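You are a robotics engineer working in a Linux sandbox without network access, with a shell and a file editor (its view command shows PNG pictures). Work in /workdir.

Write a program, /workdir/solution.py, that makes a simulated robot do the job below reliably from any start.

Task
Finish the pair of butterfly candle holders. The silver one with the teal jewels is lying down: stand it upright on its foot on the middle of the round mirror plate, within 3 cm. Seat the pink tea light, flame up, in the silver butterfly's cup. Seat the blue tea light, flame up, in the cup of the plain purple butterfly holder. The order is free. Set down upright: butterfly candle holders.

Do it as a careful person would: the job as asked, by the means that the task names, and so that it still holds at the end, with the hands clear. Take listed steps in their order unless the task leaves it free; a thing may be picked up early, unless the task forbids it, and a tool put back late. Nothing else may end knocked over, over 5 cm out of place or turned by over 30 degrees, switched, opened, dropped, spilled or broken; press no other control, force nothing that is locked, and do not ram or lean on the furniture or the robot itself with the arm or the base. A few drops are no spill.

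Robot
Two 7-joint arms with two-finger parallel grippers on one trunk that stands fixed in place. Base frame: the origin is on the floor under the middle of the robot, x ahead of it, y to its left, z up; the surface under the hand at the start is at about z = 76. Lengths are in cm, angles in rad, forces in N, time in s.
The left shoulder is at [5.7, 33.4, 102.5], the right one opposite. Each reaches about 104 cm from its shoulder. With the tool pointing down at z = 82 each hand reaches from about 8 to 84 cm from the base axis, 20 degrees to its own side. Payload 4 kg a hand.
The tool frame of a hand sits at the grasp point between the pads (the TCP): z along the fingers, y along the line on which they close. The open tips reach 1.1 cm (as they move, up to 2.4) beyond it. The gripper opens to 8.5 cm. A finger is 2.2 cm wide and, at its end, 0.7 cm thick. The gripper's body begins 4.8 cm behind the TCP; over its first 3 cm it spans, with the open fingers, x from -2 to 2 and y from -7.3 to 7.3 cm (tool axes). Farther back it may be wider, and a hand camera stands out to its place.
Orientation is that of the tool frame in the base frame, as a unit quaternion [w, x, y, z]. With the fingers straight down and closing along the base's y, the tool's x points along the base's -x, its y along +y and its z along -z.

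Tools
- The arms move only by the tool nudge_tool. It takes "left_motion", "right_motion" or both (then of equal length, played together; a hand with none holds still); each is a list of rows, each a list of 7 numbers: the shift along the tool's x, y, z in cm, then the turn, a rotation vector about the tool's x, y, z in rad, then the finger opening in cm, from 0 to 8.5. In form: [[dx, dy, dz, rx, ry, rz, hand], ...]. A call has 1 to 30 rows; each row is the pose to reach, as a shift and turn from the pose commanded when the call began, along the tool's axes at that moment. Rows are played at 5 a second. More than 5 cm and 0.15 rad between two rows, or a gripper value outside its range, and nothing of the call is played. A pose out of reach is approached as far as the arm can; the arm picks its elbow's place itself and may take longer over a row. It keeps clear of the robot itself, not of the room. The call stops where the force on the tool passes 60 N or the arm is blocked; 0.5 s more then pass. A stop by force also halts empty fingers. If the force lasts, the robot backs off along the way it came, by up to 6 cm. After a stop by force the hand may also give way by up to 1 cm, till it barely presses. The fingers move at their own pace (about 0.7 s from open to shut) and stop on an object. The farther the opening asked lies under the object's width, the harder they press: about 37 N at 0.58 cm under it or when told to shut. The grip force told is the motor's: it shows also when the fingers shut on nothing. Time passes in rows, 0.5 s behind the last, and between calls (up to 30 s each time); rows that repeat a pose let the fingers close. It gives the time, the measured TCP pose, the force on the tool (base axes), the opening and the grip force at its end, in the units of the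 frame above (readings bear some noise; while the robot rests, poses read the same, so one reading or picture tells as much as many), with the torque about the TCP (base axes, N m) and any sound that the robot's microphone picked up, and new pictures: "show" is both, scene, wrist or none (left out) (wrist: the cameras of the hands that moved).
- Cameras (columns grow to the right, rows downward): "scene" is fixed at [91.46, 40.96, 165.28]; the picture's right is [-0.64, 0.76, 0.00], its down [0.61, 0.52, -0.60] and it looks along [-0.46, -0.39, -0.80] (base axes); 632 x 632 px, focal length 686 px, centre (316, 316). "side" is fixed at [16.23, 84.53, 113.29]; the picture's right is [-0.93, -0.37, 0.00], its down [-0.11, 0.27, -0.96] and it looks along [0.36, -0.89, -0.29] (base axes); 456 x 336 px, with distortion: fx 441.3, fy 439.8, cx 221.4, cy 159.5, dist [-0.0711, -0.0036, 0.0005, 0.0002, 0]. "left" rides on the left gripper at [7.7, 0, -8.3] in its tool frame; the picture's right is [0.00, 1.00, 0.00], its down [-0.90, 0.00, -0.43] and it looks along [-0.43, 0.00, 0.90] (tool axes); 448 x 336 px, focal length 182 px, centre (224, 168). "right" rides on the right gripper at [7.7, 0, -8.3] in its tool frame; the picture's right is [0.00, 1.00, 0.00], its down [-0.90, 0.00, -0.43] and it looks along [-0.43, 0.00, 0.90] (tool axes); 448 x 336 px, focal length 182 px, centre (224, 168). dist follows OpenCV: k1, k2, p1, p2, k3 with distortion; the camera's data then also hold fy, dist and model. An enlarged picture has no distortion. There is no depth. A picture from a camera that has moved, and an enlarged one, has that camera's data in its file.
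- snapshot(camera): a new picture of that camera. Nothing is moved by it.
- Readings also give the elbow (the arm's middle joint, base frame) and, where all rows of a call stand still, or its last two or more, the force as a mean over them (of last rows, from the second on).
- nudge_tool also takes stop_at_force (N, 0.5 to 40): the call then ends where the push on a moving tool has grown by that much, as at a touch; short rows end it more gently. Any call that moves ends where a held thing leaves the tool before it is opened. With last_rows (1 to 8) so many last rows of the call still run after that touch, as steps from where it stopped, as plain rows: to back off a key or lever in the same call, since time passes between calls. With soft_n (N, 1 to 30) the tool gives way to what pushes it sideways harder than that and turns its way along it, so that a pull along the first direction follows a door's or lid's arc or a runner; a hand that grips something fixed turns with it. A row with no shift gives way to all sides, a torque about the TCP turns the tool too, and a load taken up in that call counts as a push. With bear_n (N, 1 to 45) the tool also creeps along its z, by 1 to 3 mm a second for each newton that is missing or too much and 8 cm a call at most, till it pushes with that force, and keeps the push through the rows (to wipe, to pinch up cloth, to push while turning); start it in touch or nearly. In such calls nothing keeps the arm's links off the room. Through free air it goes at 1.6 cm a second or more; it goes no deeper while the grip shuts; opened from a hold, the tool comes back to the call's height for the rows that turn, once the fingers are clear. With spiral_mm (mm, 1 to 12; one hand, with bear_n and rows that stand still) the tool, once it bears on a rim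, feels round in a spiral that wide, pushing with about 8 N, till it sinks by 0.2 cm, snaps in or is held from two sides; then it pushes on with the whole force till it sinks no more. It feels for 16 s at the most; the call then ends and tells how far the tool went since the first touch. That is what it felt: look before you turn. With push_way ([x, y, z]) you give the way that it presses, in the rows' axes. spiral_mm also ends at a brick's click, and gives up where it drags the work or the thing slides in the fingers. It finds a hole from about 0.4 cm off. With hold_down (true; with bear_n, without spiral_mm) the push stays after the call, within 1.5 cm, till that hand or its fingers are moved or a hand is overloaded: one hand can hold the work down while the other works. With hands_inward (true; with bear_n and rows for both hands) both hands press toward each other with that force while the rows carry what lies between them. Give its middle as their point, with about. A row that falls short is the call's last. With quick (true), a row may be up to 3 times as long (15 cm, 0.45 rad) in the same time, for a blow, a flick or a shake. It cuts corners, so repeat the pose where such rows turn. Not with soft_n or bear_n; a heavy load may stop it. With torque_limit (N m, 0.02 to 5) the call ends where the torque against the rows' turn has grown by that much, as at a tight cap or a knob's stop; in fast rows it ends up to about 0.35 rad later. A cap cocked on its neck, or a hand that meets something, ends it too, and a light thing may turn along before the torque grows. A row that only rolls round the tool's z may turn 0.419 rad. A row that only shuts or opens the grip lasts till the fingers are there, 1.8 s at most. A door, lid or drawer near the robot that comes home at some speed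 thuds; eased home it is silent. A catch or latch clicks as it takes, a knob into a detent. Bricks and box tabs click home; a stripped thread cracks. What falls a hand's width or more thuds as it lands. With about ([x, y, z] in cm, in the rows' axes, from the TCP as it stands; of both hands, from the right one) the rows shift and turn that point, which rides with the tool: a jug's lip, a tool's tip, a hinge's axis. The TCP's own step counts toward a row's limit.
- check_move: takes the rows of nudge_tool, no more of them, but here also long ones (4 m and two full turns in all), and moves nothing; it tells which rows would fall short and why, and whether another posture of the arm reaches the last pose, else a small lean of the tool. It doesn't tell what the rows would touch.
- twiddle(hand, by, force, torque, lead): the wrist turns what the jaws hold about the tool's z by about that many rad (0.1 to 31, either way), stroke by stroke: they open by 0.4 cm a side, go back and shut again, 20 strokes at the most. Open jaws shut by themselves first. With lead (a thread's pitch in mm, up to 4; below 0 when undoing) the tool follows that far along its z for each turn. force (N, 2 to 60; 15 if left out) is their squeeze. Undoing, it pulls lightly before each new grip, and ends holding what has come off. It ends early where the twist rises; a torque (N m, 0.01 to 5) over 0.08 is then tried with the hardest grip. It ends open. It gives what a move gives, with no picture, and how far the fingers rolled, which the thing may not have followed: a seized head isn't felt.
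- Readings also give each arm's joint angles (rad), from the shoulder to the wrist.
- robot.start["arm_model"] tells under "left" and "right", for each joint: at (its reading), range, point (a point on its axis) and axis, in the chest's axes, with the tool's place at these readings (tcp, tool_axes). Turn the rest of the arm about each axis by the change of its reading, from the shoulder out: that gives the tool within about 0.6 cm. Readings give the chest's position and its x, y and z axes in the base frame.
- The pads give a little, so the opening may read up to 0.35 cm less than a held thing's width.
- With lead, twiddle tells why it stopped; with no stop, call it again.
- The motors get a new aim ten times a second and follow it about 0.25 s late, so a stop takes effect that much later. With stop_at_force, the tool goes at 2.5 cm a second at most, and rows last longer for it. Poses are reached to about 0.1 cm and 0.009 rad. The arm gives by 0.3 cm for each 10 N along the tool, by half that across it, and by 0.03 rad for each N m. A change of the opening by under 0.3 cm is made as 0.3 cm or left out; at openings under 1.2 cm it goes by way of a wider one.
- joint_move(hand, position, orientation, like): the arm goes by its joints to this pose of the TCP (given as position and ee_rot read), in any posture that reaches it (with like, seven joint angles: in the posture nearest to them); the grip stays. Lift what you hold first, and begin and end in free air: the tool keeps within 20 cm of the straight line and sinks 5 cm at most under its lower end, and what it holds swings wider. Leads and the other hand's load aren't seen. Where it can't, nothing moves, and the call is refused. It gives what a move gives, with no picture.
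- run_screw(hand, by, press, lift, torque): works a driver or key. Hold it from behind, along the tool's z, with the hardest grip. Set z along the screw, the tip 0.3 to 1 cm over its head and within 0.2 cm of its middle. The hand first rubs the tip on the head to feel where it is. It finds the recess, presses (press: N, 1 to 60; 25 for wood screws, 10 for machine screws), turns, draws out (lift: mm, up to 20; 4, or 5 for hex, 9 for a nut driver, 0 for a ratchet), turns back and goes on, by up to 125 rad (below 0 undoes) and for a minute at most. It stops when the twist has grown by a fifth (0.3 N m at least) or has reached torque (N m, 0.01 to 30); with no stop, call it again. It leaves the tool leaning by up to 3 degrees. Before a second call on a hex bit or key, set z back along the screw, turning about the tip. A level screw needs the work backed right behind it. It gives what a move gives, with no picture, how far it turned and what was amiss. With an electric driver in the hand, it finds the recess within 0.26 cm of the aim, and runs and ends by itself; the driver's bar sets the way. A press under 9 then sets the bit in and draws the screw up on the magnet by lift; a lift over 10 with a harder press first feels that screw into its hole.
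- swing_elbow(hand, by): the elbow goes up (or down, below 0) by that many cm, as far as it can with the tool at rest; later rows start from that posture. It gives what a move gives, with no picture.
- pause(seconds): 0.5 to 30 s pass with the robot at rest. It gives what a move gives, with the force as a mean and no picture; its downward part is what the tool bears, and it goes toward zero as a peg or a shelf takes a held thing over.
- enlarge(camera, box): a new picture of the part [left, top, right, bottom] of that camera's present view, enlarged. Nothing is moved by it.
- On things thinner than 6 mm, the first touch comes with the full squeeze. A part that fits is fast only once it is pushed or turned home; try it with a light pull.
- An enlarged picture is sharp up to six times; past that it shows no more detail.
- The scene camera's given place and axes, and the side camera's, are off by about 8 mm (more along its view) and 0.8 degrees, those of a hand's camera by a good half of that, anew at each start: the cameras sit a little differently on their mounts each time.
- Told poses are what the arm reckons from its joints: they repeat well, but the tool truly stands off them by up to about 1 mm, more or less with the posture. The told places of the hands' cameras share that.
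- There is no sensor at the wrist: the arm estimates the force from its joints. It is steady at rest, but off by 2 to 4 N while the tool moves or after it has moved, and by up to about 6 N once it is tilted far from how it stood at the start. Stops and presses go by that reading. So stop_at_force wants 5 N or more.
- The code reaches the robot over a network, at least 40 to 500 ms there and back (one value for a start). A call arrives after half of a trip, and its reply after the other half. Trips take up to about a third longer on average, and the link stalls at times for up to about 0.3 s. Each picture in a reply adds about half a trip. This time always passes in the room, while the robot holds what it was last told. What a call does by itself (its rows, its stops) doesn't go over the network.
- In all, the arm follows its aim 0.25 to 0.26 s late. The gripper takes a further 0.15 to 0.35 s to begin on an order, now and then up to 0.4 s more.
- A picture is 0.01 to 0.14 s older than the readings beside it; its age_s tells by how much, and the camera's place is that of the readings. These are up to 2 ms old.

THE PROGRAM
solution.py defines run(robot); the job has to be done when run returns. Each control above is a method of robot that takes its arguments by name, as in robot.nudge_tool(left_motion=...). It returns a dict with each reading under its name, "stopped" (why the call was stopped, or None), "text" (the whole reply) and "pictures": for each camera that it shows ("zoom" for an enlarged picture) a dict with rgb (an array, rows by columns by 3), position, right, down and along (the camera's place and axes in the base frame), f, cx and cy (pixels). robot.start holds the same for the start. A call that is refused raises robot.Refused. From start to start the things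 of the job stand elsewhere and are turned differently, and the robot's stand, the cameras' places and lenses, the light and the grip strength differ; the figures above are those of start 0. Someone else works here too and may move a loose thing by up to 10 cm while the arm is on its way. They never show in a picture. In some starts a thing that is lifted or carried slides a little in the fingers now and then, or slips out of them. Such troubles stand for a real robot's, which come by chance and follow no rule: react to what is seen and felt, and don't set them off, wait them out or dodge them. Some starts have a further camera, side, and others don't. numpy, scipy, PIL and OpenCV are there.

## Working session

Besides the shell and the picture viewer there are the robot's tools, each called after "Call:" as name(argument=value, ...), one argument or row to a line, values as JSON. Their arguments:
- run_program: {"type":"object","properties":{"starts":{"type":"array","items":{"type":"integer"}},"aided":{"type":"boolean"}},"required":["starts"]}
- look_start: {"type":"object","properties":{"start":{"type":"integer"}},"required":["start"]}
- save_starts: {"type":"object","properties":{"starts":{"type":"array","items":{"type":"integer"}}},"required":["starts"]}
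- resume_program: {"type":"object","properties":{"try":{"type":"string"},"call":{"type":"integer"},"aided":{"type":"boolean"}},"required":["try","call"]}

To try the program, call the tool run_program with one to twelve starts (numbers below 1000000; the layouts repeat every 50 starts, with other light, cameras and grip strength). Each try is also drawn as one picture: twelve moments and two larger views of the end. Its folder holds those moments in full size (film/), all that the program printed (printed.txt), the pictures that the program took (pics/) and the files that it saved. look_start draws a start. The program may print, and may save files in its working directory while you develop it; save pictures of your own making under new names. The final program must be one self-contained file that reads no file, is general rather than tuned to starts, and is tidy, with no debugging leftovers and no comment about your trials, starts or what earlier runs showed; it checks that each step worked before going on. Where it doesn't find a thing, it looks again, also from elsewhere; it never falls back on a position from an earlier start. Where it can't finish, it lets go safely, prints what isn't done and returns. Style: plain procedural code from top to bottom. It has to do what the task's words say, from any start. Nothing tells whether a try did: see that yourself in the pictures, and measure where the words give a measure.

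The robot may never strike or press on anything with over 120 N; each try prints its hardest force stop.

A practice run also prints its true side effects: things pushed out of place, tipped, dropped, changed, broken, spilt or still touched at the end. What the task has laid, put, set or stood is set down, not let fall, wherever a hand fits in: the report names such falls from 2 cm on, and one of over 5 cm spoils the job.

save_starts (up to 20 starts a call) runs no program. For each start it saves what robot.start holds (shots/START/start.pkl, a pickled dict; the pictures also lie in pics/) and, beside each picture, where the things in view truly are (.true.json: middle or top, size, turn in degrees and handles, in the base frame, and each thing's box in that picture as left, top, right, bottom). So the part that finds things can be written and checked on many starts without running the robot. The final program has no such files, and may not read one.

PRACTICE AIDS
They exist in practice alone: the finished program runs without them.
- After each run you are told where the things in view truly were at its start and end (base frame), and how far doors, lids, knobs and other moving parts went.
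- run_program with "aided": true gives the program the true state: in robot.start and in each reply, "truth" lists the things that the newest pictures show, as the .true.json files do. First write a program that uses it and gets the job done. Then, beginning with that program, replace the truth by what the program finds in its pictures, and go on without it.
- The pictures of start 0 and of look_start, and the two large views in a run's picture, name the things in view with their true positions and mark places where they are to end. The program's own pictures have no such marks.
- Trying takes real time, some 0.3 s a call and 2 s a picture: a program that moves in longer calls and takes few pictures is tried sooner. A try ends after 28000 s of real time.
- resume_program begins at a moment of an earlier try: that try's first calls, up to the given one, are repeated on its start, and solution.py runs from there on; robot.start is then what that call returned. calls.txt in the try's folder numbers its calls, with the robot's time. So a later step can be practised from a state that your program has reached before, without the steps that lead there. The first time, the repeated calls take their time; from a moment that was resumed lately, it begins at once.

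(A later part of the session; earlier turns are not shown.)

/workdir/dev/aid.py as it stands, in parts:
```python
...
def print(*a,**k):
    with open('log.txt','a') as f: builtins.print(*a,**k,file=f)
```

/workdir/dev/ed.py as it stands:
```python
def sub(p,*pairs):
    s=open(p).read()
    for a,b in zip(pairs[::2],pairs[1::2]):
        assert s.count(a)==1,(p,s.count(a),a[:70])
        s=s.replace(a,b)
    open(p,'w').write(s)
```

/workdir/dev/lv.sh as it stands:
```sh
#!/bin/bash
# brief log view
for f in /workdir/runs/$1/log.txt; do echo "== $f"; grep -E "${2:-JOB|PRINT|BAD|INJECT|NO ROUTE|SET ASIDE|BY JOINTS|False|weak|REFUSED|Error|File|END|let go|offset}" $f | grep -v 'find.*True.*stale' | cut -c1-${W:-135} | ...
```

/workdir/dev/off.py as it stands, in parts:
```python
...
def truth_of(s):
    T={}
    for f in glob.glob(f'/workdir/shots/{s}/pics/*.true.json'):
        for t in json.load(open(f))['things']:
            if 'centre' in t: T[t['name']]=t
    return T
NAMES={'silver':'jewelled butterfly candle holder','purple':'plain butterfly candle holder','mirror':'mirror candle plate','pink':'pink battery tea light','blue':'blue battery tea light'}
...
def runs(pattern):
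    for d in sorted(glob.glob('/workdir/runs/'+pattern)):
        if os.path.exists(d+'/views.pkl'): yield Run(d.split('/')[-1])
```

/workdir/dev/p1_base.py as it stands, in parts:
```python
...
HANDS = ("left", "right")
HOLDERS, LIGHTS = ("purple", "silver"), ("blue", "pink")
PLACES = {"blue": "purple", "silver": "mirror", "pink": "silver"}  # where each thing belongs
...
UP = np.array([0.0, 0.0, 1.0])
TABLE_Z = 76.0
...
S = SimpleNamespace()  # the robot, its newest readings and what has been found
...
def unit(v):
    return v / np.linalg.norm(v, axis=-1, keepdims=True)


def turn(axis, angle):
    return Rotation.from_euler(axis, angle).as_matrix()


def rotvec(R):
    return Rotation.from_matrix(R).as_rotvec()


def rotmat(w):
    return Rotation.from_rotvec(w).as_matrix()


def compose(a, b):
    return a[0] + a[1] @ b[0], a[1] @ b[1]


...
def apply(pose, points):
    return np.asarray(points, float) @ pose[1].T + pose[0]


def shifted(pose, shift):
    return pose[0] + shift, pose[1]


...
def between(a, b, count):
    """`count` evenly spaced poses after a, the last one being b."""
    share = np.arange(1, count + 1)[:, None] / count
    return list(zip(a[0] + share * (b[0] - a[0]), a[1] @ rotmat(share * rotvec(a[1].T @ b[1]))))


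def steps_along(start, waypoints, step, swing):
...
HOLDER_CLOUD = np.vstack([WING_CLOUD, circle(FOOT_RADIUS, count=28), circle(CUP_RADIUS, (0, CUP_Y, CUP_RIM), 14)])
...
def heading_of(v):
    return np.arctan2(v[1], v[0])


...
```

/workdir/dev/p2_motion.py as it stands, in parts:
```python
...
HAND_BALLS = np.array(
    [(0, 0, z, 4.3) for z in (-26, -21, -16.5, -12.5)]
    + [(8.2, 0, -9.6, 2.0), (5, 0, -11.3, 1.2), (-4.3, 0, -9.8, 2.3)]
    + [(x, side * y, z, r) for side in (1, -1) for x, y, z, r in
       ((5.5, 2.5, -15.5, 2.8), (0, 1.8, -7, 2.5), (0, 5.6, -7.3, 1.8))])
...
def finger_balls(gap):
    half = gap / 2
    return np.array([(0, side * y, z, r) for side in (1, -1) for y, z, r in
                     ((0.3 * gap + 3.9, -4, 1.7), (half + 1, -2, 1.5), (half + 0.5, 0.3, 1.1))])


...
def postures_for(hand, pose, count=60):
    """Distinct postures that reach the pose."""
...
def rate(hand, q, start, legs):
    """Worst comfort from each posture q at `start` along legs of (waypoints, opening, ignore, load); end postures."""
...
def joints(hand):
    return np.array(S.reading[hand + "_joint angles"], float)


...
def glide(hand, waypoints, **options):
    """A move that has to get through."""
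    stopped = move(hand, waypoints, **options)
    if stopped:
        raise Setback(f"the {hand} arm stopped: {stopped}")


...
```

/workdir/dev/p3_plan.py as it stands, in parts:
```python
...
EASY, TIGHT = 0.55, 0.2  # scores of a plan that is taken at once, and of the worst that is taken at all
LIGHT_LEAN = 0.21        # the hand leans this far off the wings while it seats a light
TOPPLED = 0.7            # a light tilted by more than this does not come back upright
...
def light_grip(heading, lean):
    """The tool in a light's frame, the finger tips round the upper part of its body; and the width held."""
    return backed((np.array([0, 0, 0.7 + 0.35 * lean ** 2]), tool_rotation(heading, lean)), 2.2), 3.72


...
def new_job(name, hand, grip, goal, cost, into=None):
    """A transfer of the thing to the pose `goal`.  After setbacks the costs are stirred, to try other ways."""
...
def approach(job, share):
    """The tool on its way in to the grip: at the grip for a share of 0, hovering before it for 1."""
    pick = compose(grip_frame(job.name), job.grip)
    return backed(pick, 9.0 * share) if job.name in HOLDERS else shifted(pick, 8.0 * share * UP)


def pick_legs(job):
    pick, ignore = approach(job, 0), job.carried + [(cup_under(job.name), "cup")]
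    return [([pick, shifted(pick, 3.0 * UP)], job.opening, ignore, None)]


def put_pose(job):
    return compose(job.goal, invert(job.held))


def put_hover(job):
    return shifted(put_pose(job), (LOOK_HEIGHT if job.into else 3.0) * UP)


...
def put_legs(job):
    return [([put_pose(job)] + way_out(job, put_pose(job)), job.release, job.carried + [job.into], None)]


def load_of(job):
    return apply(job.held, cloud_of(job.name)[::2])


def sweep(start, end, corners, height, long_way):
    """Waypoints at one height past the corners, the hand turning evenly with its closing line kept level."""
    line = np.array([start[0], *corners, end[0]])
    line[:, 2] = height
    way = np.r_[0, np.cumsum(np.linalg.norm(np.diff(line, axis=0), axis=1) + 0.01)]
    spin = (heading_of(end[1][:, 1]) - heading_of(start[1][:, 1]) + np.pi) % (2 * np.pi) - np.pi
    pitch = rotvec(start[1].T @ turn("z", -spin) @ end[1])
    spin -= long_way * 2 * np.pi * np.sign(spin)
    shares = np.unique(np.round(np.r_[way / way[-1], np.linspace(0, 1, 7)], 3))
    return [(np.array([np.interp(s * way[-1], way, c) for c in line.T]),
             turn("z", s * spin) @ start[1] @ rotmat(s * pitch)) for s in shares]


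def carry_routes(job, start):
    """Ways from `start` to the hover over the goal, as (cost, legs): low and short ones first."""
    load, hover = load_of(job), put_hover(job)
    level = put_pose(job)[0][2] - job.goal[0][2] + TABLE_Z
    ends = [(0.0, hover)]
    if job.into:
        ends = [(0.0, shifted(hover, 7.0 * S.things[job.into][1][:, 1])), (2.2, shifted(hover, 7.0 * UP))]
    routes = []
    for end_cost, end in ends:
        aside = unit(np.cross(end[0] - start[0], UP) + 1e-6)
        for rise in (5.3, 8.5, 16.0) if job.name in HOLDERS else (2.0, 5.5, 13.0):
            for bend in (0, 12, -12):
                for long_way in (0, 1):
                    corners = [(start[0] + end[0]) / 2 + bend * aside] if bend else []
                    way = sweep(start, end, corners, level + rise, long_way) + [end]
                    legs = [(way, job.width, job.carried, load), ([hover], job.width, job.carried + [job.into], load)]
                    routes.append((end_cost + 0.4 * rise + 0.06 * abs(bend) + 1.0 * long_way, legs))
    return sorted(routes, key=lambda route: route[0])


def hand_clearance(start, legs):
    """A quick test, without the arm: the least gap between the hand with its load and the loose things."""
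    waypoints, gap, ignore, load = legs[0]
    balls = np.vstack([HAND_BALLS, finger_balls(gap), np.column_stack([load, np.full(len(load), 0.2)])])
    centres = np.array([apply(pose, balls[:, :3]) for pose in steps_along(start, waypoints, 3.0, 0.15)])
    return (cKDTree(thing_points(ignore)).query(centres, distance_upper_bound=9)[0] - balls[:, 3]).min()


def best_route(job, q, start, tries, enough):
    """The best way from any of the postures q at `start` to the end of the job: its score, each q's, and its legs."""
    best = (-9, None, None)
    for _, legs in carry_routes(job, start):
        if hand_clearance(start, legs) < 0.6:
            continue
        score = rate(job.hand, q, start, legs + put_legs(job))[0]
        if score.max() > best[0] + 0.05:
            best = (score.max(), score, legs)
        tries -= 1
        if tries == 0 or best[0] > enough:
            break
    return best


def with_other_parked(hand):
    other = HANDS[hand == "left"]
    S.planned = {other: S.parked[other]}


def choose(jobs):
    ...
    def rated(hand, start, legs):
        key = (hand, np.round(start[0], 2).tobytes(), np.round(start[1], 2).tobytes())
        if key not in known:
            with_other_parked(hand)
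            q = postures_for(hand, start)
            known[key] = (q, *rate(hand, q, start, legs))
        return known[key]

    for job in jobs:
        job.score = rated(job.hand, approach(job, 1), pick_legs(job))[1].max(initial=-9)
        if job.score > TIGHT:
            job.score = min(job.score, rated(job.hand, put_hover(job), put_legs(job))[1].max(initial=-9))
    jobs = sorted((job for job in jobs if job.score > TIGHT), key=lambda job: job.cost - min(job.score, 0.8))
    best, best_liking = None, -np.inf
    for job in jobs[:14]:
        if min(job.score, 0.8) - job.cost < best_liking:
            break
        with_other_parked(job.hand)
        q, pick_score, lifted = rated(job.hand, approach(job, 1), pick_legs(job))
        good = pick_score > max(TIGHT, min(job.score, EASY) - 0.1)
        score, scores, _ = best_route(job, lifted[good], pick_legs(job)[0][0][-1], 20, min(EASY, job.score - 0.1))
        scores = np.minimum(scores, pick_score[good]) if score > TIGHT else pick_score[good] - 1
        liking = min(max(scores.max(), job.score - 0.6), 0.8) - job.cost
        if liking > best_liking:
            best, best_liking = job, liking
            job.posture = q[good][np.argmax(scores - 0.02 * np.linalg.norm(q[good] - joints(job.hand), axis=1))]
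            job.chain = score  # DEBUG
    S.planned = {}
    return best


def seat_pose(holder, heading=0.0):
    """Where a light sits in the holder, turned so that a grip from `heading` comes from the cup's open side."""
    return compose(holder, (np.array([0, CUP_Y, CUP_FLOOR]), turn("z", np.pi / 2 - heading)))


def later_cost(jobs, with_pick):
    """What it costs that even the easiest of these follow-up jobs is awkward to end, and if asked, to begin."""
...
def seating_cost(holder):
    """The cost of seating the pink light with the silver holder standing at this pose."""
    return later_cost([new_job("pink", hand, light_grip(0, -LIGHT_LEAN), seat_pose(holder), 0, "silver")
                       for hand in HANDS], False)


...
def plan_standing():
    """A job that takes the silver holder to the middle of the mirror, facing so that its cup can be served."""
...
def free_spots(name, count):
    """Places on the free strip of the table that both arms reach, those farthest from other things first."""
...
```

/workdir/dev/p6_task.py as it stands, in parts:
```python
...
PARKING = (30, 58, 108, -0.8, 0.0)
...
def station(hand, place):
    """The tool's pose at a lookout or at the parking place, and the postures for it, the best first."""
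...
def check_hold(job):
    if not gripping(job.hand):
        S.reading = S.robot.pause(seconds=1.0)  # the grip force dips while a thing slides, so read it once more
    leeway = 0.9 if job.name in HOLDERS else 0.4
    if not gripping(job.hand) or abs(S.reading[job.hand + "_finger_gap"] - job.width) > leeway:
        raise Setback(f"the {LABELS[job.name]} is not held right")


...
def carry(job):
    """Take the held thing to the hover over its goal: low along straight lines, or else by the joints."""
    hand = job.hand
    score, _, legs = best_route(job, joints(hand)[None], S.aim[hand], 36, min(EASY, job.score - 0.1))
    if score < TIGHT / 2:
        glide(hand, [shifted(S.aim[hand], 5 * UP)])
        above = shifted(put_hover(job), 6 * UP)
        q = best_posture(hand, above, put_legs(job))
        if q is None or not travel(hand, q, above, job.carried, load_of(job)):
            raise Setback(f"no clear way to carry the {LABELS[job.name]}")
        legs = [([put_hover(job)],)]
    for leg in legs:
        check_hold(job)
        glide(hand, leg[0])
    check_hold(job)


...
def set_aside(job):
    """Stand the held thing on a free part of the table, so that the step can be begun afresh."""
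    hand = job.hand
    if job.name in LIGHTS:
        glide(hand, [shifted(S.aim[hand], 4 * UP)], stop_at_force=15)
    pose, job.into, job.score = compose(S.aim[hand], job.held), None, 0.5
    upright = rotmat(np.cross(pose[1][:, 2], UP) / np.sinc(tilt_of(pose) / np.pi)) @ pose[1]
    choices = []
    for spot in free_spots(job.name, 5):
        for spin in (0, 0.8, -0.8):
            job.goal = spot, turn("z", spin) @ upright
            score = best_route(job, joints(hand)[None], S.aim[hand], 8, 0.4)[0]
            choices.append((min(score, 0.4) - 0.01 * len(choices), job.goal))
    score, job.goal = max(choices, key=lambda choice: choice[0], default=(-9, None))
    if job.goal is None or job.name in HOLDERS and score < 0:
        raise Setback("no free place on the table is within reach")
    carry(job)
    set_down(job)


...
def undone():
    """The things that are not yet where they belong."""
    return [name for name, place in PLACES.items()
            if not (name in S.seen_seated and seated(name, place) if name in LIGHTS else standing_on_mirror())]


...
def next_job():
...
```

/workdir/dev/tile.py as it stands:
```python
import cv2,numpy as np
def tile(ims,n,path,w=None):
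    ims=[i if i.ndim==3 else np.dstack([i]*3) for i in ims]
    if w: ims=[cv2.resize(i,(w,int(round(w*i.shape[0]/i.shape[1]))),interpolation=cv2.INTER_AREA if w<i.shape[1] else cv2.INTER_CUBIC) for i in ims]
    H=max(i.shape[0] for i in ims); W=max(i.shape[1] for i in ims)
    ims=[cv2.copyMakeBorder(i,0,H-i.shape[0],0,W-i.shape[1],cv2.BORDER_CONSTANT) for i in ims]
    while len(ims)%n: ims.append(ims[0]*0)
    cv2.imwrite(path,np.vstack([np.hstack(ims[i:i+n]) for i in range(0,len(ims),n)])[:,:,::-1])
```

```bash
cd /workdir/dev; W=330 ./lv.sh '034*' 'JOB|PRINT|glide|stop |find pink|find blue' | sed 's/  */ /g'; grep -h "stop .*held thing left" ../runs/*/log.txt | cut -c1-170
```

```text
== /workdir/runs/034_start10410/log.txt
 9 find blue True 0.59 [58.56 39.83 77.26] tilt 0.00 err [ 0.16 -0.17 0.11] 0.0deg
 9 find pink True 0.51 [51.67 30.15 77.28] tilt 0.00 err [ 0.17 -0.15 0.13] 0.1deg
 9 JOB blue left into None score 1.00 chain 1.00 cost 0.00 goal [57.05 12. 76. ] 90 cpu 28
 75 glide left from [58.51 39.93 78.9 ] rows 2 [59. 40. 81.] -90
 76 glide left from [58.51 39.93 80.9 ] rows 14 [59. 40. 81.] -90 [58. 35. 81.] -90 [58. 31. 81.] -90 [58. 26. 81.] -90 [58. 21. 81.] -90 [57. 17. 81.] -90 [57. 12. 81.] -90 [57. 12. 82.] -90
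 80 glide left from [57.05 12. 81.9 ] rows 1 [57. 12. 82.] -90
 82 glide left from [56.94 11.94 81.73] rows 5 [57. 12. 82.] -90 [57. 12. 80.] -90
 86 stop left stopped in row 8 (left hand): the force on the tool changed by as much as was asked; the c [57.13 12.03 78.96] [1.7, -0.4, 1.2]
 111 find blue True 0.60 [57.15 12. 77.32] tilt 0.00 err [ 0.15 -0.1 0.17] 0.1deg
 111 find pink True 0.57 [51.67 30.15 77.28] tilt 0.00 err [ 0.17 -0.15 0.13] 0.1deg
 111 JOB blue right into purple score 1.00 chain 0.73 cost 0.00 goal [ 46.55 -34.25 76.39] 65 cpu 35
 157 PRINT Setback: the blue tea light is not where it was
 169 find blue True 0.59 [51.65 7.76 77.28] tilt 0.00 err [ 0.15 -0.04 0.13] 0.2deg
 169 JOB blue right into purple score 1.00 chain 0.70 cost 0.01 goal [ 46.55 -34.25 76.39] -55 cpu 44
 212 glide right from [52.02 7.86 78.87] rows 2 [52. 8. 81.] -90
 213 glide right from [52.02 7.86 80.87] rows 45 [52. 8. 84.] -90 [46. 1. 84.] -54 [40. -6. 84.] -18 [ 35. -12. 84.] 17 [ 37. -21. 84.] 53 [ 39. -30. 84.] 89 [ 40. -39. 84.] 125 [ 40. -39. 85.] 125
 223 glide right from [ 40.49 -38.58 84.76] rows 3 [ 46. -35. 85.] 125
 226 glide right from [ 45.95 -34.52 84.7 ] rows 1 [ 46. -35. 85.] 125
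 227 glide right from [ 46.12 -34.61 84.99] rows 6 [ 46. -35. 82.] 125
 230 glide right from [ 46.14 -34.58 81.67] rows 4 [ 46. -35. 82.] 125 [ 46. -35. 81.] 125
 254 find blue True 0.67 [ 46.43 -34.43 77.7 ] tilt 0.00 err [-0.07 -0.03 0.15] 0.1deg
 254 find pink True 0.59 [51.67 30.15 77.28] tilt 0.00 err [ 0.17 -0.15 0.13] 0.1deg
 254 JOB silver right into None score 0.78 chain 0.78 cost 0.00 goal [50.98 -3.45 76.19] 0 cpu 51
 295 glide right from [78.47 6.41 80.15] rows 3 [78. 6. 83.] 154
 296 glide right from [78.47 6.41 83.15] rows 32 [78. 6. 85.] 154 [74. 5. 85.] 173 [69. 3. 85.] -167 [64. 1. 85.] -147 [59. -0. 85.] -128 [54. -2. 85.] -109 [49. -3. 85.] -90 [49. -3. 82.] -90
 304 glide right from [49.28 -3.45 82.43] rows 1 [49. -3. 82.] -90
 306 glide right from [49.28 -3.41 82.31] rows 5 [49. -3. 82.] -89 [49. -3. 80.] -89
 311 stop right stopped in row 7 (right hand): the force on the tool changed by as much as was asked; the [49.17 -3.39 79.56] [-0.7, 1.4, 1.0]
 329 JOB pink left into silver score 1.00 chain 0.83 cost 0.00 goal [51.64 -3.49 76.77] 89 cpu 58
 368 glide left from [52.03 30.21 78.87] rows 2 [52. 30. 81.] -90
 369 glide left from [52.03 30.21 80.87] rows 15 [52. 30. 81.] -90 [53. 25. 81.] -90 [54. 19. 81.] -90 [56. 13. 81.] -90 [57. 8. 81.] -90 [58. 2. 81.] -91 [59. -4. 81.] -91 [59. -4. 85.] -91
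 371 stop left stopped in row 6 (left hand): the held thing left the tool; the commanded pose is now the [54.59 18.17 80.91] [-0.4, 0.6, 0.6]
 379 PRINT Setback: the left arm stopped: stopped in row 6 (left hand): the held thing left the tool; the commanded pose is now the measured one
 398 find blue True 0.69 [ 46.43 -34.43 77.7 ] tilt 0.00 err [-0.07 -0.03 0.15] 0.1deg
 398 find pink True 0.54 [51.53 25.02 77.29] tilt 0.00 err [ 0.13 -0.08 0.14] 0.1deg
 398 JOB pink left into silver score 1.00 chain 0.84 cost 0.00 goal [51.64 -3.49 76.77] 119 cpu 66
 457 glide left from [51.83 24.82 78.87] rows 2 [52. 25. 81.] -120
 458 glide left from [51.83 24.82 80.87] rows 15 [52. 25. 81.] -120 [53. 20. 81.] -115 [54. 15. 81.] -110 [55. 11. 81.] -105 [57. 6. 81.] -100 [58. 1. 81.] -96 [59. -4. 81.] -91 [59. -4. 85.] -91
 462 glide left from [59.1 -3.67 85.12] rows 3 [52. -4. 85.] -91
 464 glide left from [51.96 -3.48 85.12] rows 1 [52. -4. 85.] -91
 466 glide left from [52.06 -3.64 85.17] rows 6 [52. -4. 82.] -91
 469 glide left from [52.06 -3.62 81.87] rows 6 [52. -4. 82.] -91 [52. -4. 82.] -91
 501 find blue True 0.68 [ 46.43 -34.43 77.7 ] tilt 0.00 err [-0.07 -0.03 0.15] 0.1deg
 501 find pink True 0.72 [51.76 -3.65 77.97] tilt 0.00 err [ 0.06 -0.15 0.12] 0.3deg
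 501 PRINT Done: the silver holder stands on the mirror and both tea lights are seated.
  82     stop right stopped in row 14 (right hand): the held thing left the tool; the commanded pose is now th [51.04 18.13 84.56] [2.4, -3.0, -1.1]
 303     stop right stopped in row 3 (right hand): the held thing left the tool; the commanded pose is now the [ 41.4  -24.02  82.12] [2.7, -1.6, -2.0]
  80     stop right stopped in row 11 (right hand): the held thing left the tool; the commanded pose is now th [ 53.77 -52.81  84.92] [0.5, -0.6, -0.2]
  90     stop left stopped in row 6 (left hand): the held thing left the tool; the commanded pose is now the  [49.57 17.94 80.63] [0.8, 0.3, 0.2]
  77     stop right stopped in row 13 (right hand): the held thing left the tool; the commanded pose is now th [50.79 19.01 84.37] [0.1, -2.1, 0.3]
  89     stop left stopped in row 7 (left hand): the held thing left the tool; the commanded pose is now the  [56.88 20.44 80.98] [0.0, -0.1, -2.2]
 344     stop right stopped in row 16 (right hand): the held thing left the tool; the commanded pose is now th [67.41 -3.53 84.41] [0.0, -0.1, 0.2]
 371     stop left stopped in row 6 (left hand): the held thing left the tool; the commanded pose is now the  [54.59 18.17 80.91] [-0.4, 0.6, 0.6]
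```

```bash
cd /workdir/dev; cp p3_plan.py old_p3.txt; cp p6_task.py old_p6.txt; cat > ed2.py <<'E'
from ed import sub
s=open('p3_plan.py').read()
i=s.index('def carry_routes('); j=s.index('def hand_clearance(')
s=s[:i]+'''def exposure(job, poses):
    """The cost of carrying the load through the poses: a good way is short, low and well away from the table's edge."""
    places, tools = (np.array(part) for part in zip(*(compose(pose, job.held) for pose in poses)))
    turns = np.linalg.norm(rotvec(tools[:-1].transpose(0, 2, 1) @ tools[1:]), axis=1)
    lengths = np.maximum(np.linalg.norm(np.diff(places, axis=0), axis=1) / 3.0, turns / 0.1)
    inset, _, height = ((places[1:] + places[:-1]) / 2 - S.corner).T
    return lengths @ (0.01 * height * (0.2 + np.exp(-inset / 10)) + 1 / (1 + np.exp(inset - 2)))


def arrivals(job, start):
    """The last waypoints before the hover over the goal: to a cup from its open side, or else over the wings."""
    hover = put_hover(job)
    if not job.into:
        return [[hover]]
    front, above = S.things[job.into][1][:, 1], shifted(hover, 7.0 * UP)
    from_front = [[shifted(hover, 7.5 * turn("z", angle) @ front)] for angle in (0, 0.7, -0.7, 1.1, -1.1)]
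    return from_front + [[shifted(above, 14 * unit((start[0] - hover[0]) * (1, 1, 0) + 1e-6)), above]]


def carry_routes(job, start):
    """Ways from `start` to the hover over the goal, as (cost, legs), the cheapest first."""
    load, hover = load_of(job), put_hover(job)
    level = put_pose(job)[0][2] - job.goal[0][2] + TABLE_Z
    rises = (5.3, 8.5, 16.0) if job.name in HOLDERS else (2.0, 5.5, 13.0)
    routes = []
    for last, rise, bend, long_way in itertools.product(arrivals(job, start), rises, (0, 7, -7, 14, -14), (0, 1)):
        ahead = last[0][0] - start[0]
        corners = [start[0] + ahead / 2 + bend * unit(np.cross(ahead, UP) + 1e-6)] if bend else []
        way = sweep(start, last[0], corners, level + rise, long_way) + last
        legs = [(way, job.width, job.carried, load), ([hover], job.width, job.carried + [job.into], load)]
        routes.append((exposure(job, [start, *way, hover]) + 0.004 * abs(bend) + 0.1 * long_way, legs))
    return sorted(routes, key=lambda route: route[0])


'''+s[j:]
open('p3_plan.py','w').write(s)
E
python3 ed2.py; sed -n '/^def hand_clearance/,/^def seat_pose/p' p3_plan.py | head -5; cat > e20.py <<'E'
exec(open('off.py').read())
load(10); S.held=None; S.rng=np.random.default_rng(0); S.failures=dict.fromkeys(PLACES,0)
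for side,lean in ((0,-0.21),(0,-0.16),(np.pi,0.21),(np.pi,0.16)):
    job=new_job('blue','right',light_grip(side,lean),seat_pose(S.things['purple']),0,'purple')
    hover=put_hover(job); front=S.things['purple'][1][:,1]
    out=[]
    for a in (0,0.4,0.7,0.9,1.1,1.3):
        g=shifted(hover,7.5*turn('z',a)@front)
        balls = np.vstack([HAND_BALLS, finger_balls(3.72), np.column_stack([load_of(job), np.full(len(load_of(job)), 0.2)])])
        def cl(ps): return (cKDTree(apply(S.things['purple'],HOLDER_CLOUD)).query(np.array([apply(p,balls[:,:3]) for p in ps]))[0]-balls[:,3]).min()
        out.append((a,round(cl(between(g,hover,20)),2),round(cl(between(g,shifted(g,-3.9*UP),8)),2)))
    print(side,lean,'hover %.2f put %.2f'%(cl([hover]),cl([put_pose(job)])),[tuple(map(float,o)) for o in out])
E
python3 e20.py
```

```text
def hand_clearance(start, legs):
    """A quick test, without the arm: the least gap between the hand with its load and the loose things."""
    waypoints, gap, ignore, load = legs[0]
    balls = np.vstack([HAND_BALLS, finger_balls(gap), np.column_stack([load, np.full(len(load), 0.2)])])
    centres = np.array([apply(pose, balls[:, :3]) for pose in steps_along(start, waypoints, 3.0, 0.15)])
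0 -0.21 hover 1.53 put 0.15 [(0.0, 1.53, 2.8), (0.4, 1.53, 2.71), (0.7, 1.53, 2.73), (0.9, 1.53, 2.78), (1.1, 1.53, 2.55), (1.3, 1.07, 1.83)]
0 -0.16 hover 1.48 put 0.17 [(0.0, 1.48, 2.8), (0.4, 1.48, 2.71), (0.7, 1.48, 2.73), (0.9, 1.48, 2.78), (1.1, 1.47, 2.55), (1.3, 1.07, 1.83)]
3.141592653589793 0.21 hover 1.53 put 0.15 [(0.0, 1.53, 2.8), (0.4, 1.53, 2.71), (0.7, 1.53, 2.73), (0.9, 1.53, 2.78), (1.1, 1.53, 2.55), (1.3, 1.07, 1.83)]
3.141592653589793 0.16 hover 1.48 put 0.17 [(0.0, 1.48, 2.8), (0.4, 1.48, 2.71), (0.7, 1.48, 2.73), (0.9, 1.48, 2.78), (1.1, 1.47, 2.55), (1.3, 1.07, 1.83)]
```

```bash
cd /workdir/dev; cat > ed2.py <<'E'
from ed import sub
sub('p3_plan.py',
'''def sweep(start, end, corners, height, long_way):''',
'''def spin_between(start, end):
    """The shortest turn about the vertical from one pose's closing line to the other's."""
    return (heading_of(end[1][:, 1]) - heading_of(start[1][:, 1]) + np.pi) % (2 * np.pi) - np.pi


def sweep(start, end, corners, height, long_way):''',
'''    spin = (heading_of(end[1][:, 1]) - heading_of(start[1][:, 1]) + np.pi) % (2 * np.pi) - np.pi
''','''    spin = spin_between(start, end)
''',
'''    return [(np.array([np.interp(s * way[-1], way, c) for c in line.T]),
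             turn("z", s * spin) @ start[1] @ rotmat(s * pitch)) for s in shares]
''','''    places = np.column_stack([np.interp(shares * way[-1], way, c) for c in line.T])
    return list(zip(places, rotmat(np.outer(shares, spin * UP)) @ start[1] @ rotmat(np.outer(shares, pitch))))
''',
'''    """The best way from any of the postures q at `start` to the end of the job: its score, each q's, and its legs."""
    best = (-9, None, None)
    for _, legs in carry_routes(job, start):
        if hand_clearance(start, legs) < 0.6:
            continue
        score = rate(job.hand, q, start, legs + put_legs(job))[0]
        if score.max() > best[0] + 0.05:
            best = (score.max(), score, legs)
        tries -= 1
        if tries == 0 or best[0] > enough:
            break
    return best
''','''    """The best way from any of the postures q at `start` to the end of the job, of those that cost less than `dearest`."""
    best = SimpleNamespace(score=-9, liking=-9)
    for cost, legs in carry_routes(job, start):
        if tries == 0 or cost > dearest or 2 * enough - cost < best.liking:
            break
        if hand_clearance(start, legs) < 0.6:
            continue
        tries -= 1
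        scores = rate(job.hand, q, start, legs + put_legs(job))[0]
        liking = 2 * min(scores.max(), enough) - cost
        if scores.max() > 0 and liking > best.liking:
            best = SimpleNamespace(score=scores.max(), liking=liking, scores=scores, cost=cost, legs=legs)
    return best
''',
'def best_route(job, q, start, tries, enough):','def best_route(job, q, start, tries, enough, dearest=np.inf):')
E
python3 ed2.py; grep -n "best_route" p[1-6]*.py
```

```text
p3_plan.py:169:def best_route(job, q, start, tries, enough, dearest=np.inf):
p3_plan.py:214:        score, scores, _ = best_route(job, lifted[good], pick_legs(job)[0][0][-1], 20, min(EASY, job.score - 0.1))
p6_task.py:156:    score, _, legs = best_route(job, joints(hand)[None], S.aim[hand], 36, min(EASY, job.score - 0.1))
p6_task.py:255:            score = best_route(job, joints(hand)[None], S.aim[hand], 8, 0.4)[0]
```

```bash
cd /workdir/dev; cat > ed2.py <<'E'
from ed import sub
s=open('p3_plan.py').read()
i=s.index('def best_route('); j=s.index('def with_other_parked(')
s=s[:i]+'''def best_route(job, q, start, tries, least=BY_JOINTS):
    """The best way from any of the postures q at `start` to the end of the job; None if none is liked over `least`."""
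    best, enough = None, min(EASY, job.score - 0.1)
    for cost, legs in carry_routes(job, start):
        if tries == 0 or -cost <= least:
            break
        if hand_clearance(start, legs) < 0.6:
            continue
        tries -= 1
        scores = rate(job.hand, q, start, legs + put_legs(job))[0]
        liking = np.log(np.clip(scores.max() / enough, 1e-3, 1)) - cost
        if scores.max() > TIGHT / 2 and liking > least:
            best, least = SimpleNamespace(liking=liking, scores=scores, legs=legs), liking
    return best


'''+s[j:]
i=s.index('    jobs = sorted((job for job in jobs if job.score > TIGHT)'); j=s.index('    S.planned = {}\n    return best')
s=s[:i]+'''        job.liking = min(job.score, 0.8) - job.cost
    jobs = sorted((job for job in jobs if job.score > TIGHT),
                  key=lambda job: 0.1 * abs(spin_between(approach(job, 0), put_pose(job))) - job.liking)
    best, best_liking = None, -np.inf
    for job in jobs[:18]:
        if job.liking < best_liking:
            continue
        with_other_parked(job.hand)
        q, scores, lifted = rated(job.hand, approach(job, 1), pick_legs(job))
        good = scores > max(TIGHT, min(job.score, EASY) - 0.1)
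        route = best_route(job, lifted[good], pick_legs(job)[0][0][-1], 30, max(best_liking - job.liking + 0.03, BY_JOINTS))
        liking = job.liking + (route.liking if route else BY_JOINTS)
        if liking > best_liking:
            best, best_liking = job, liking
            scores = np.minimum(scores[good], route.scores if route else 1)
            job.posture = q[good][np.argmax(scores - 0.02 * np.linalg.norm(q[good] - joints(job.hand), axis=1))]
            job.chain, job.route = route.scores.max() if route else -9, route  # DEBUG
'''+s[j:]
open('p3_plan.py','w').write(s)
sub('p3_plan.py','''LIGHT_LEAN = 0.21 ''','''BY_JOINTS = -2.5         # the liking of a carry by the joints, which is the last choice
LIGHT_LEAN = 0.21 ''')
sub('p6_task.py',
'''    score, _, legs = best_route(job, joints(hand)[None], S.aim[hand], 36, min(EASY, job.score - 0.1))
    if score < TIGHT / 2:
        glide''','''    route = best_route(job, joints(hand)[None], S.aim[hand], 90)
    if route is None:
        glide''',
'''        legs = [([put_hover(job)],)]
    for leg in legs:
        check_hold(job)
        glide(hand, leg[0])
''','''    for waypoints in [leg[0] for leg in route.legs] if route else [[put_hover(job)]]:
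        check_hold(job)
        glide(hand, waypoints)
''',
'''    choices = []
    for spot in free_spots(job.name, 5):
        for spin in (0, 0.8, -0.8):
            job.goal = spot, turn("z", spin) @ upright
            score = best_route(job, joints(hand)[None], S.aim[hand], 8, 0.4)[0]
            choices.append((min(score, 0.4) - 0.01 * len(choices), job.goal))
    score, job.goal = max(choices, key=lambda choice: choice[0], default=(-9, None))
    if job.goal is None or job.name in HOLDERS and score < 0:
''','''    choices = []
    for spot, spin in itertools.product(free_spots(job.name, 5), (0, 0.8, -0.8)):
        job.goal = spot, turn("z", spin) @ upright
        route = best_route(job, joints(hand)[None], S.aim[hand], 12)
        choices.append((route is not None, (route.liking if route else 0) - 0.02 * len(choices), job.goal))
    straight, _, job.goal = max(choices, key=lambda choice: choice[:2], default=(False, 0, None))
    if job.goal is None or job.name in HOLDERS and not straight:
''')
E
python3 ed2.py; cat > e21.py <<'E'
exec(open('off.py').read())
def tell(j,t):
    if j is None: return 'none %.0fs |'%(time.time()-t)
    st=pick_legs(j)[0][0][-1]
    if j.route:
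        ps=steps_along(st,j.route.legs[0][0],3,0.1); P=np.array([compose(p,j.held)[0] for p in ps])-S.corner
        d='rows %d h %.1f in %.0f lk %.2f'%(len(ps),np.median(P[:,2]),P[:,0].min(),j.route.liking)
    else: d='JOINTS'
    return '%s%s %s sc %.2f ch %.2f c %.2f %s %.0fs |'%(j.name[0],'>' if j.into else '',j.hand[0],j.score,j.chain,j.cost,d,time.time()-t)
for s in eval(sys.argv[1]):
    load(s); S.held=None; S.rng=np.random.default_rng(0); S.failures=dict.fromkeys(PLACES,0); S.refused=[np.zeros(3)]; S.seen_seated=set(LIGHTS)
    S.parked = {hand: station(hand, PARKING)[1][0] for hand in HANDS}; out=[]
    for n in range(5):
        if not undone(): break
        t=time.time(); j=next_job(); out.append(tell(j,t))
        if j is None: break
        S.things[j.name]=j.goal if j.name in HOLDERS else (j.goal[0],np.eye(3))
    print(s,*out,flush=True)
E
(python3 e21.py "[10,0,1,2,3,4,5,6]" > o1.txt 2>&1 &) ; timeout 560 python3 e21.py "[7,8,9,11,12,13,14,15]" > o2.txt 2>&1; sleep 10; cat o1.txt o2.txt
```

```text
10 b l sc 1.00 ch 1.00 c 0.00 rows 14 h 2.0 in 17 lk -0.08 19s | b> r sc 1.00 ch 0.64 c 0.00 rows 22 h 2.0 in 7 lk -0.85 4s | s r sc 0.81 ch 0.81 c 0.00 rows 26 h 5.3 in 11 lk -0.41 3s | p> l sc 1.00 ch 0.59 c 0.00 rows 21 h 2.0 in 12 lk -0.25 3s |
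0 b> l sc 1.00 ch 1.00 c 0.00 rows 27 h 2.0 in 7 lk -0.30 3s | s r sc 0.81 ch 0.81 c 0.00 rows 26 h 5.3 in 14 lk -0.37 3s | p> r sc 1.00 ch 0.93 c 0.00 rows 19 h 13.0 in 3 lk -2.07 6s |
1 none 0s |
2 b> r sc 0.93 ch 0.48 c 0.00 rows 34 h 2.0 in 9 lk -0.96 4s | s r sc 0.81 ch 0.81 c 0.00 rows 26 h 5.3 in 7 lk -0.44 3s | p> r sc 1.00 ch 0.82 c 0.00 rows 57 h 2.0 in 14 lk -0.61 7s |
3 s r sc 0.81 ch 0.81 c 0.00 rows 32 h 5.3 in 13 lk -0.51 3s | p> l sc 1.00 ch 0.97 c 0.00 rows 15 h 2.0 in 4 lk -0.24 3s | none 0s |
4 b l sc 1.00 ch 1.00 c 0.10 rows 14 h 2.0 in 7 lk -0.15 22s | b> r sc 1.00 ch 0.75 c 0.00 rows 27 h 5.5 in 6 lk -1.29 6s | s r sc 0.81 ch 0.81 c 0.00 rows 26 h 5.3 in 9 lk -0.42 3s | p> r sc 1.00 ch 0.70 c 0.00 rows 15 h 2.0 in 13 lk -0.23 4s |
5 b l sc 1.00 ch 1.00 c 0.10 rows 20 h 2.0 in 13 lk -0.12 21s | b> r sc 1.00 ch 0.67 c 0.00 rows 15 h 2.0 in 13 lk -0.22 4s | s r sc 0.81 ch 0.81 c 0.00 rows 26 h 5.3 in 13 lk -0.38 3s | p> r sc 1.00 ch 0.62 c 0.00 rows 63 h 2.0 in 6 lk -0.67 9s |
6 b> r sc 0.70 ch 0.46 c 0.00 rows 26 h 5.5 in 11 lk -0.78 4s | s l sc 0.69 ch 0.69 c 0.00 rows 26 h 5.3 in 20 lk -0.31 4s | p> l sc 1.00 ch 0.60 c 0.00 rows 27 h 2.0 in 9 lk -0.31 5s |
7 b> l sc 1.00 ch 0.73 c 0.00 rows 21 h 5.5 in 8 lk -0.72 5s | s r sc 0.48 ch 0.61 c 0.30 rows 32 h 5.3 in 16 lk -0.44 5s | p> l sc 0.87 ch 0.63 c 0.00 rows 15 h 2.0 in 7 lk -0.22 5s |
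8 b> r sc 1.00 ch 0.67 c 0.00 rows 21 h 2.0 in 9 lk -0.24 4s | s r sc 0.81 ch 0.81 c 0.00 rows 26 h 5.3 in 8 lk -0.49 3s | p> l sc 0.91 ch 0.61 c 0.00 rows 21 h 2.0 in 2 lk -0.47 4s |
9 b> l sc 1.00 ch 1.00 c 0.00 rows 27 h 2.0 in 10 lk -0.36 3s | s r sc 0.81 ch -9.00 c 0.00 JOINTS 11s | p> l sc 1.00 ch 0.58 c 0.30 rows 22 h 2.0 in 15 lk -0.50 6s |
11 b> r sc 1.00 ch 1.00 c 0.00 rows 15 h 2.0 in 5 lk -0.26 4s | s r sc 0.48 ch 0.86 c 0.30 rows 26 h 5.3 in 8 lk -0.52 6s | p> l sc 1.00 ch 0.74 c 0.00 rows 15 h 2.0 in 8 lk -0.22 3s |
12 b> r sc 1.00 ch 0.44 c 0.00 rows 20 h 5.5 in 13 lk -0.66 12s | s r sc 0.81 ch 0.81 c 0.00 rows 26 h 5.3 in 9 lk -0.42 3s | p> r sc 1.00 ch 1.00 c 0.00 rows 21 h 5.5 in 9 lk -0.89 3s |
13 b l sc 1.00 ch 1.00 c 0.03 rows 8 h 2.0 in 8 lk -0.09 24s | b> r sc 1.00 ch 0.72 c 0.45 rows 21 h 2.0 in 9 lk -0.21 4s | s r sc 0.81 ch -9.00 c 0.00 JOINTS 11s | p> r sc 1.00 ch 1.00 c 0.00 rows 15 h 8.0 in 17 lk -0.44 5s |
14 b> l sc 1.00 ch 0.69 c 0.00 rows 27 h 2.0 in 4 lk -0.77 4s | s r sc 0.81 ch 0.81 c 0.00 rows 26 h 5.3 in 12 lk -0.40 3s | p> l sc 1.00 ch 0.72 c 0.00 rows 21 h 2.0 in 7 lk -0.24 6s |
15 b> r sc 1.00 ch 1.00 c 0.00 rows 21 h 2.0 in 5 lk -0.28 4s | s r sc 0.81 ch 0.81 c 0.00 rows 26 h 5.3 in 14 lk -0.39 3s | p> r sc 1.00 ch 0.65 c 0.00 rows 21 h 2.0 in 17 lk -0.22 7s |
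```

```bash
cd /workdir/dev; grep -H "BY JOINTS" ../runs/*/log.txt | cut -c1-80; grep -H "JOB silver" ../runs/0{1,2}*_start{9,13}/log.txt | cut -c1-150; cat > ed2.py <<'E'
from ed import sub
sub('p3_plan.py',
'''    return later_cost([new_job("pink", hand, light_grip(0, -LIGHT_LEAN), seat_pose(holder), 0, "silver")
                       for hand in HANDS], False)
''','''    present, S.things["silver"] = S.things["silver"], holder
    jobs = [new_job("pink", hand, light_grip(0, -LIGHT_LEAN), seat_pose(holder), 0, "silver") for hand in HANDS]
    cost = later_cost(jobs, False)
    if "pink" in S.things:
        start = S.things["pink"][0] + 5 * UP, put_pose(jobs[0])[1]
        cost += next((way for way, legs in carry_routes(jobs[0], start) if way > 1 or hand_clearance(start, legs) > 1.3), 1)
    S.things["silver"] = present
    return cost
''')
E
python3 ed2.py
python3 - <<'E'
exec(open('/workdir/dev/off.py').read())
for s in range(50):
    T=truth_of(s); m=[k for k,n in NAMES.items() if n not in T]
    if m: print(s,m)
E
```

```text
../runs/023_start45/log.txt: 178   BY JOINTS 25
../runs/026_start45/log.txt: 180   BY JOINTS 25
1 ['purple', 'mirror']
3 ['purple']
21 ['purple']
24 ['purple']
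33 ['purple']
36 ['purple']
44 ['purple']grep: ../runs/02*_start9/log.txt: No such file or directory
grep: ../runs/02*_start13/log.txt: No such file or directory
```

```bash
cd /workdir/dev; cat >> off.py <<'E'
_load=load
def load(s):
    _load(s)
    if len(S.things)<5:
        for r in runs(f'*_start{s}'):
            for e in r.L[:8]:
                for k,p in e['truth'].items(): S.things.setdefault(k,p)
            break
    if s==1: S.things.setdefault('mirror',(np.array([44.9,5.3,76]),np.eye(3))); S.things.setdefault('purple',(np.array([54.4,-34.6,76]),turn('z',np.radians(-99))))
E
cat > e22.py <<'E'
exec(open('off.py').read())
old=len(sys.argv)>1
if old: exec(open('old_p3.txt').read())
for s in (9,13):
    load(s); S.held=None; S.rng=np.random.default_rng(0); S.failures=dict.fromkeys(PLACES,0); S.refused=[np.zeros(3)]; S.seen_seated=set(LIGHTS)
    S.parked = {hand: station(hand, PARKING)[1][0] for hand in HANDS}
    _c=choose; J=[]
    def choose(jobs): J.extend(jobs); return _c(jobs)
    t=time.time(); j=plan_standing(); choose=_c
    print(s,j.hand,j.score,j.chain,j.cost,np.degrees(heading_of(j.goal[1][:,0])),time.time()-t)
    if not old:
        for j in J:
            if j.score>TIGHT:
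                with_other_parked(j.hand); q=postures_for(j.hand,approach(j,1)); sc,l=rate(j.hand,q,approach(j,1),pick_legs(j))
                r=best_route(j,l[sc>0.3],pick_legs(j)[0][0][-1],30)
                print('  ',j.hand,'%.0f sc %.2f cost %.2f spin %.2f'%(np.degrees(heading_of(j.goal[1][:,0])),j.score,j.cost,spin_between(approach(j,0),put_pose(j))),r and (round(r.liking,2),r.scores.max().round(2)))
E
python3 e22.py old > o1.txt 2>&1 & python3 e22.py; cat o1.txt
```

```text
9 right 0.806367886927474 -9 0.1378957616978519 -90.00000000000001 12.41186237335205
   right 0 sc 0.48 cost 0.44 spin -2.69 None
   right 15 sc 0.77 cost 0.14 spin -2.43 None
   right 15 sc 0.48 cost 0.44 spin -2.43 None
   right 30 sc 0.48 cost 0.44 spin -2.16 None
   right -150 sc 0.81 cost 0.21 spin 0.98 None
   right -150 sc 0.48 cost 0.51 spin 0.98 None
   right -135 sc 0.81 cost 0.17 spin 1.24 None
   right -135 sc 0.48 cost 0.47 spin 1.24 None
   right -120 sc 0.81 cost 0.14 spin 1.50 None
   right -120 sc 0.48 cost 0.44 spin 1.50 None
   right -105 sc 0.81 cost 0.14 spin 1.76 None
   right -105 sc 0.48 cost 0.44 spin 1.76 None
   right -90 sc 0.81 cost 0.14 spin 2.02 None
   right -90 sc 0.48 cost 0.44 spin 2.02 None
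   right -75 sc 0.70 cost 0.14 spin 2.29 None
   right -75 sc 0.48 cost 0.44 spin 2.29 None
   right -60 sc 0.39 cost 0.14 spin 2.55 None
   right -60 sc 0.48 cost 0.44 spin 2.55 None
   right -45 sc 0.73 cost 0.14 spin 2.81 None
   right -45 sc 0.48 cost 0.44 spin 2.81 None
   right -30 sc 0.51 cost 0.14 spin 3.07 None
   right -30 sc 0.48 cost 0.44 spin 3.07 None
   right -15 sc 0.37 cost 0.14 spin -2.95 None
   right -15 sc 0.48 cost 0.44 spin -2.95 None
13 right 0.7718053504145521 -9 0.0855795426072007 0.0 12.03179407119751
   right 0 sc 0.77 cost 0.09 spin -2.69 None
   right 0 sc 0.48 cost 0.39 spin -2.69 None
   right 15 sc 0.33 cost 0.38 spin -2.43 None
   right -150 sc 0.72 cost 0.29 spin 0.98 None
   right -150 sc 0.48 cost 0.59 spin 0.98 None
   right -135 sc 0.81 cost 0.17 spin 1.24 None
   right -135 sc 0.48 cost 0.47 spin 1.24 None
   right -120 sc 0.81 cost 0.17 spin 1.50 None
   right -120 sc 0.48 cost 0.47 spin 1.50 None
   right -105 sc 0.81 cost 0.17 spin 1.76 None
   right -105 sc 0.48 cost 0.47 spin 1.76 None
   right -90 sc 0.81 cost 0.38 spin 2.02 None
   right -90 sc 0.48 cost 0.68 spin 2.02 None
   right -75 sc 0.71 cost 0.85 spin 2.29 None
   right -75 sc 0.48 cost 1.15 spin 2.29 None
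   right -60 sc 0.74 cost 0.80 spin 2.55 None
   right -60 sc 0.48 cost 1.10 spin 2.55 None
   right -45 sc 0.81 cost 0.26 spin 2.81 None
   right -45 sc 0.48 cost 0.56 spin 2.81 None
9 right 0.8063679573096878 -0.0649579501938522 0.0 -149.99999999999997 6.160384178161621
13 right 0.8063530851088019 -0.11808853309974143 0.0 -120.00000000000001 4.623952865600586
```

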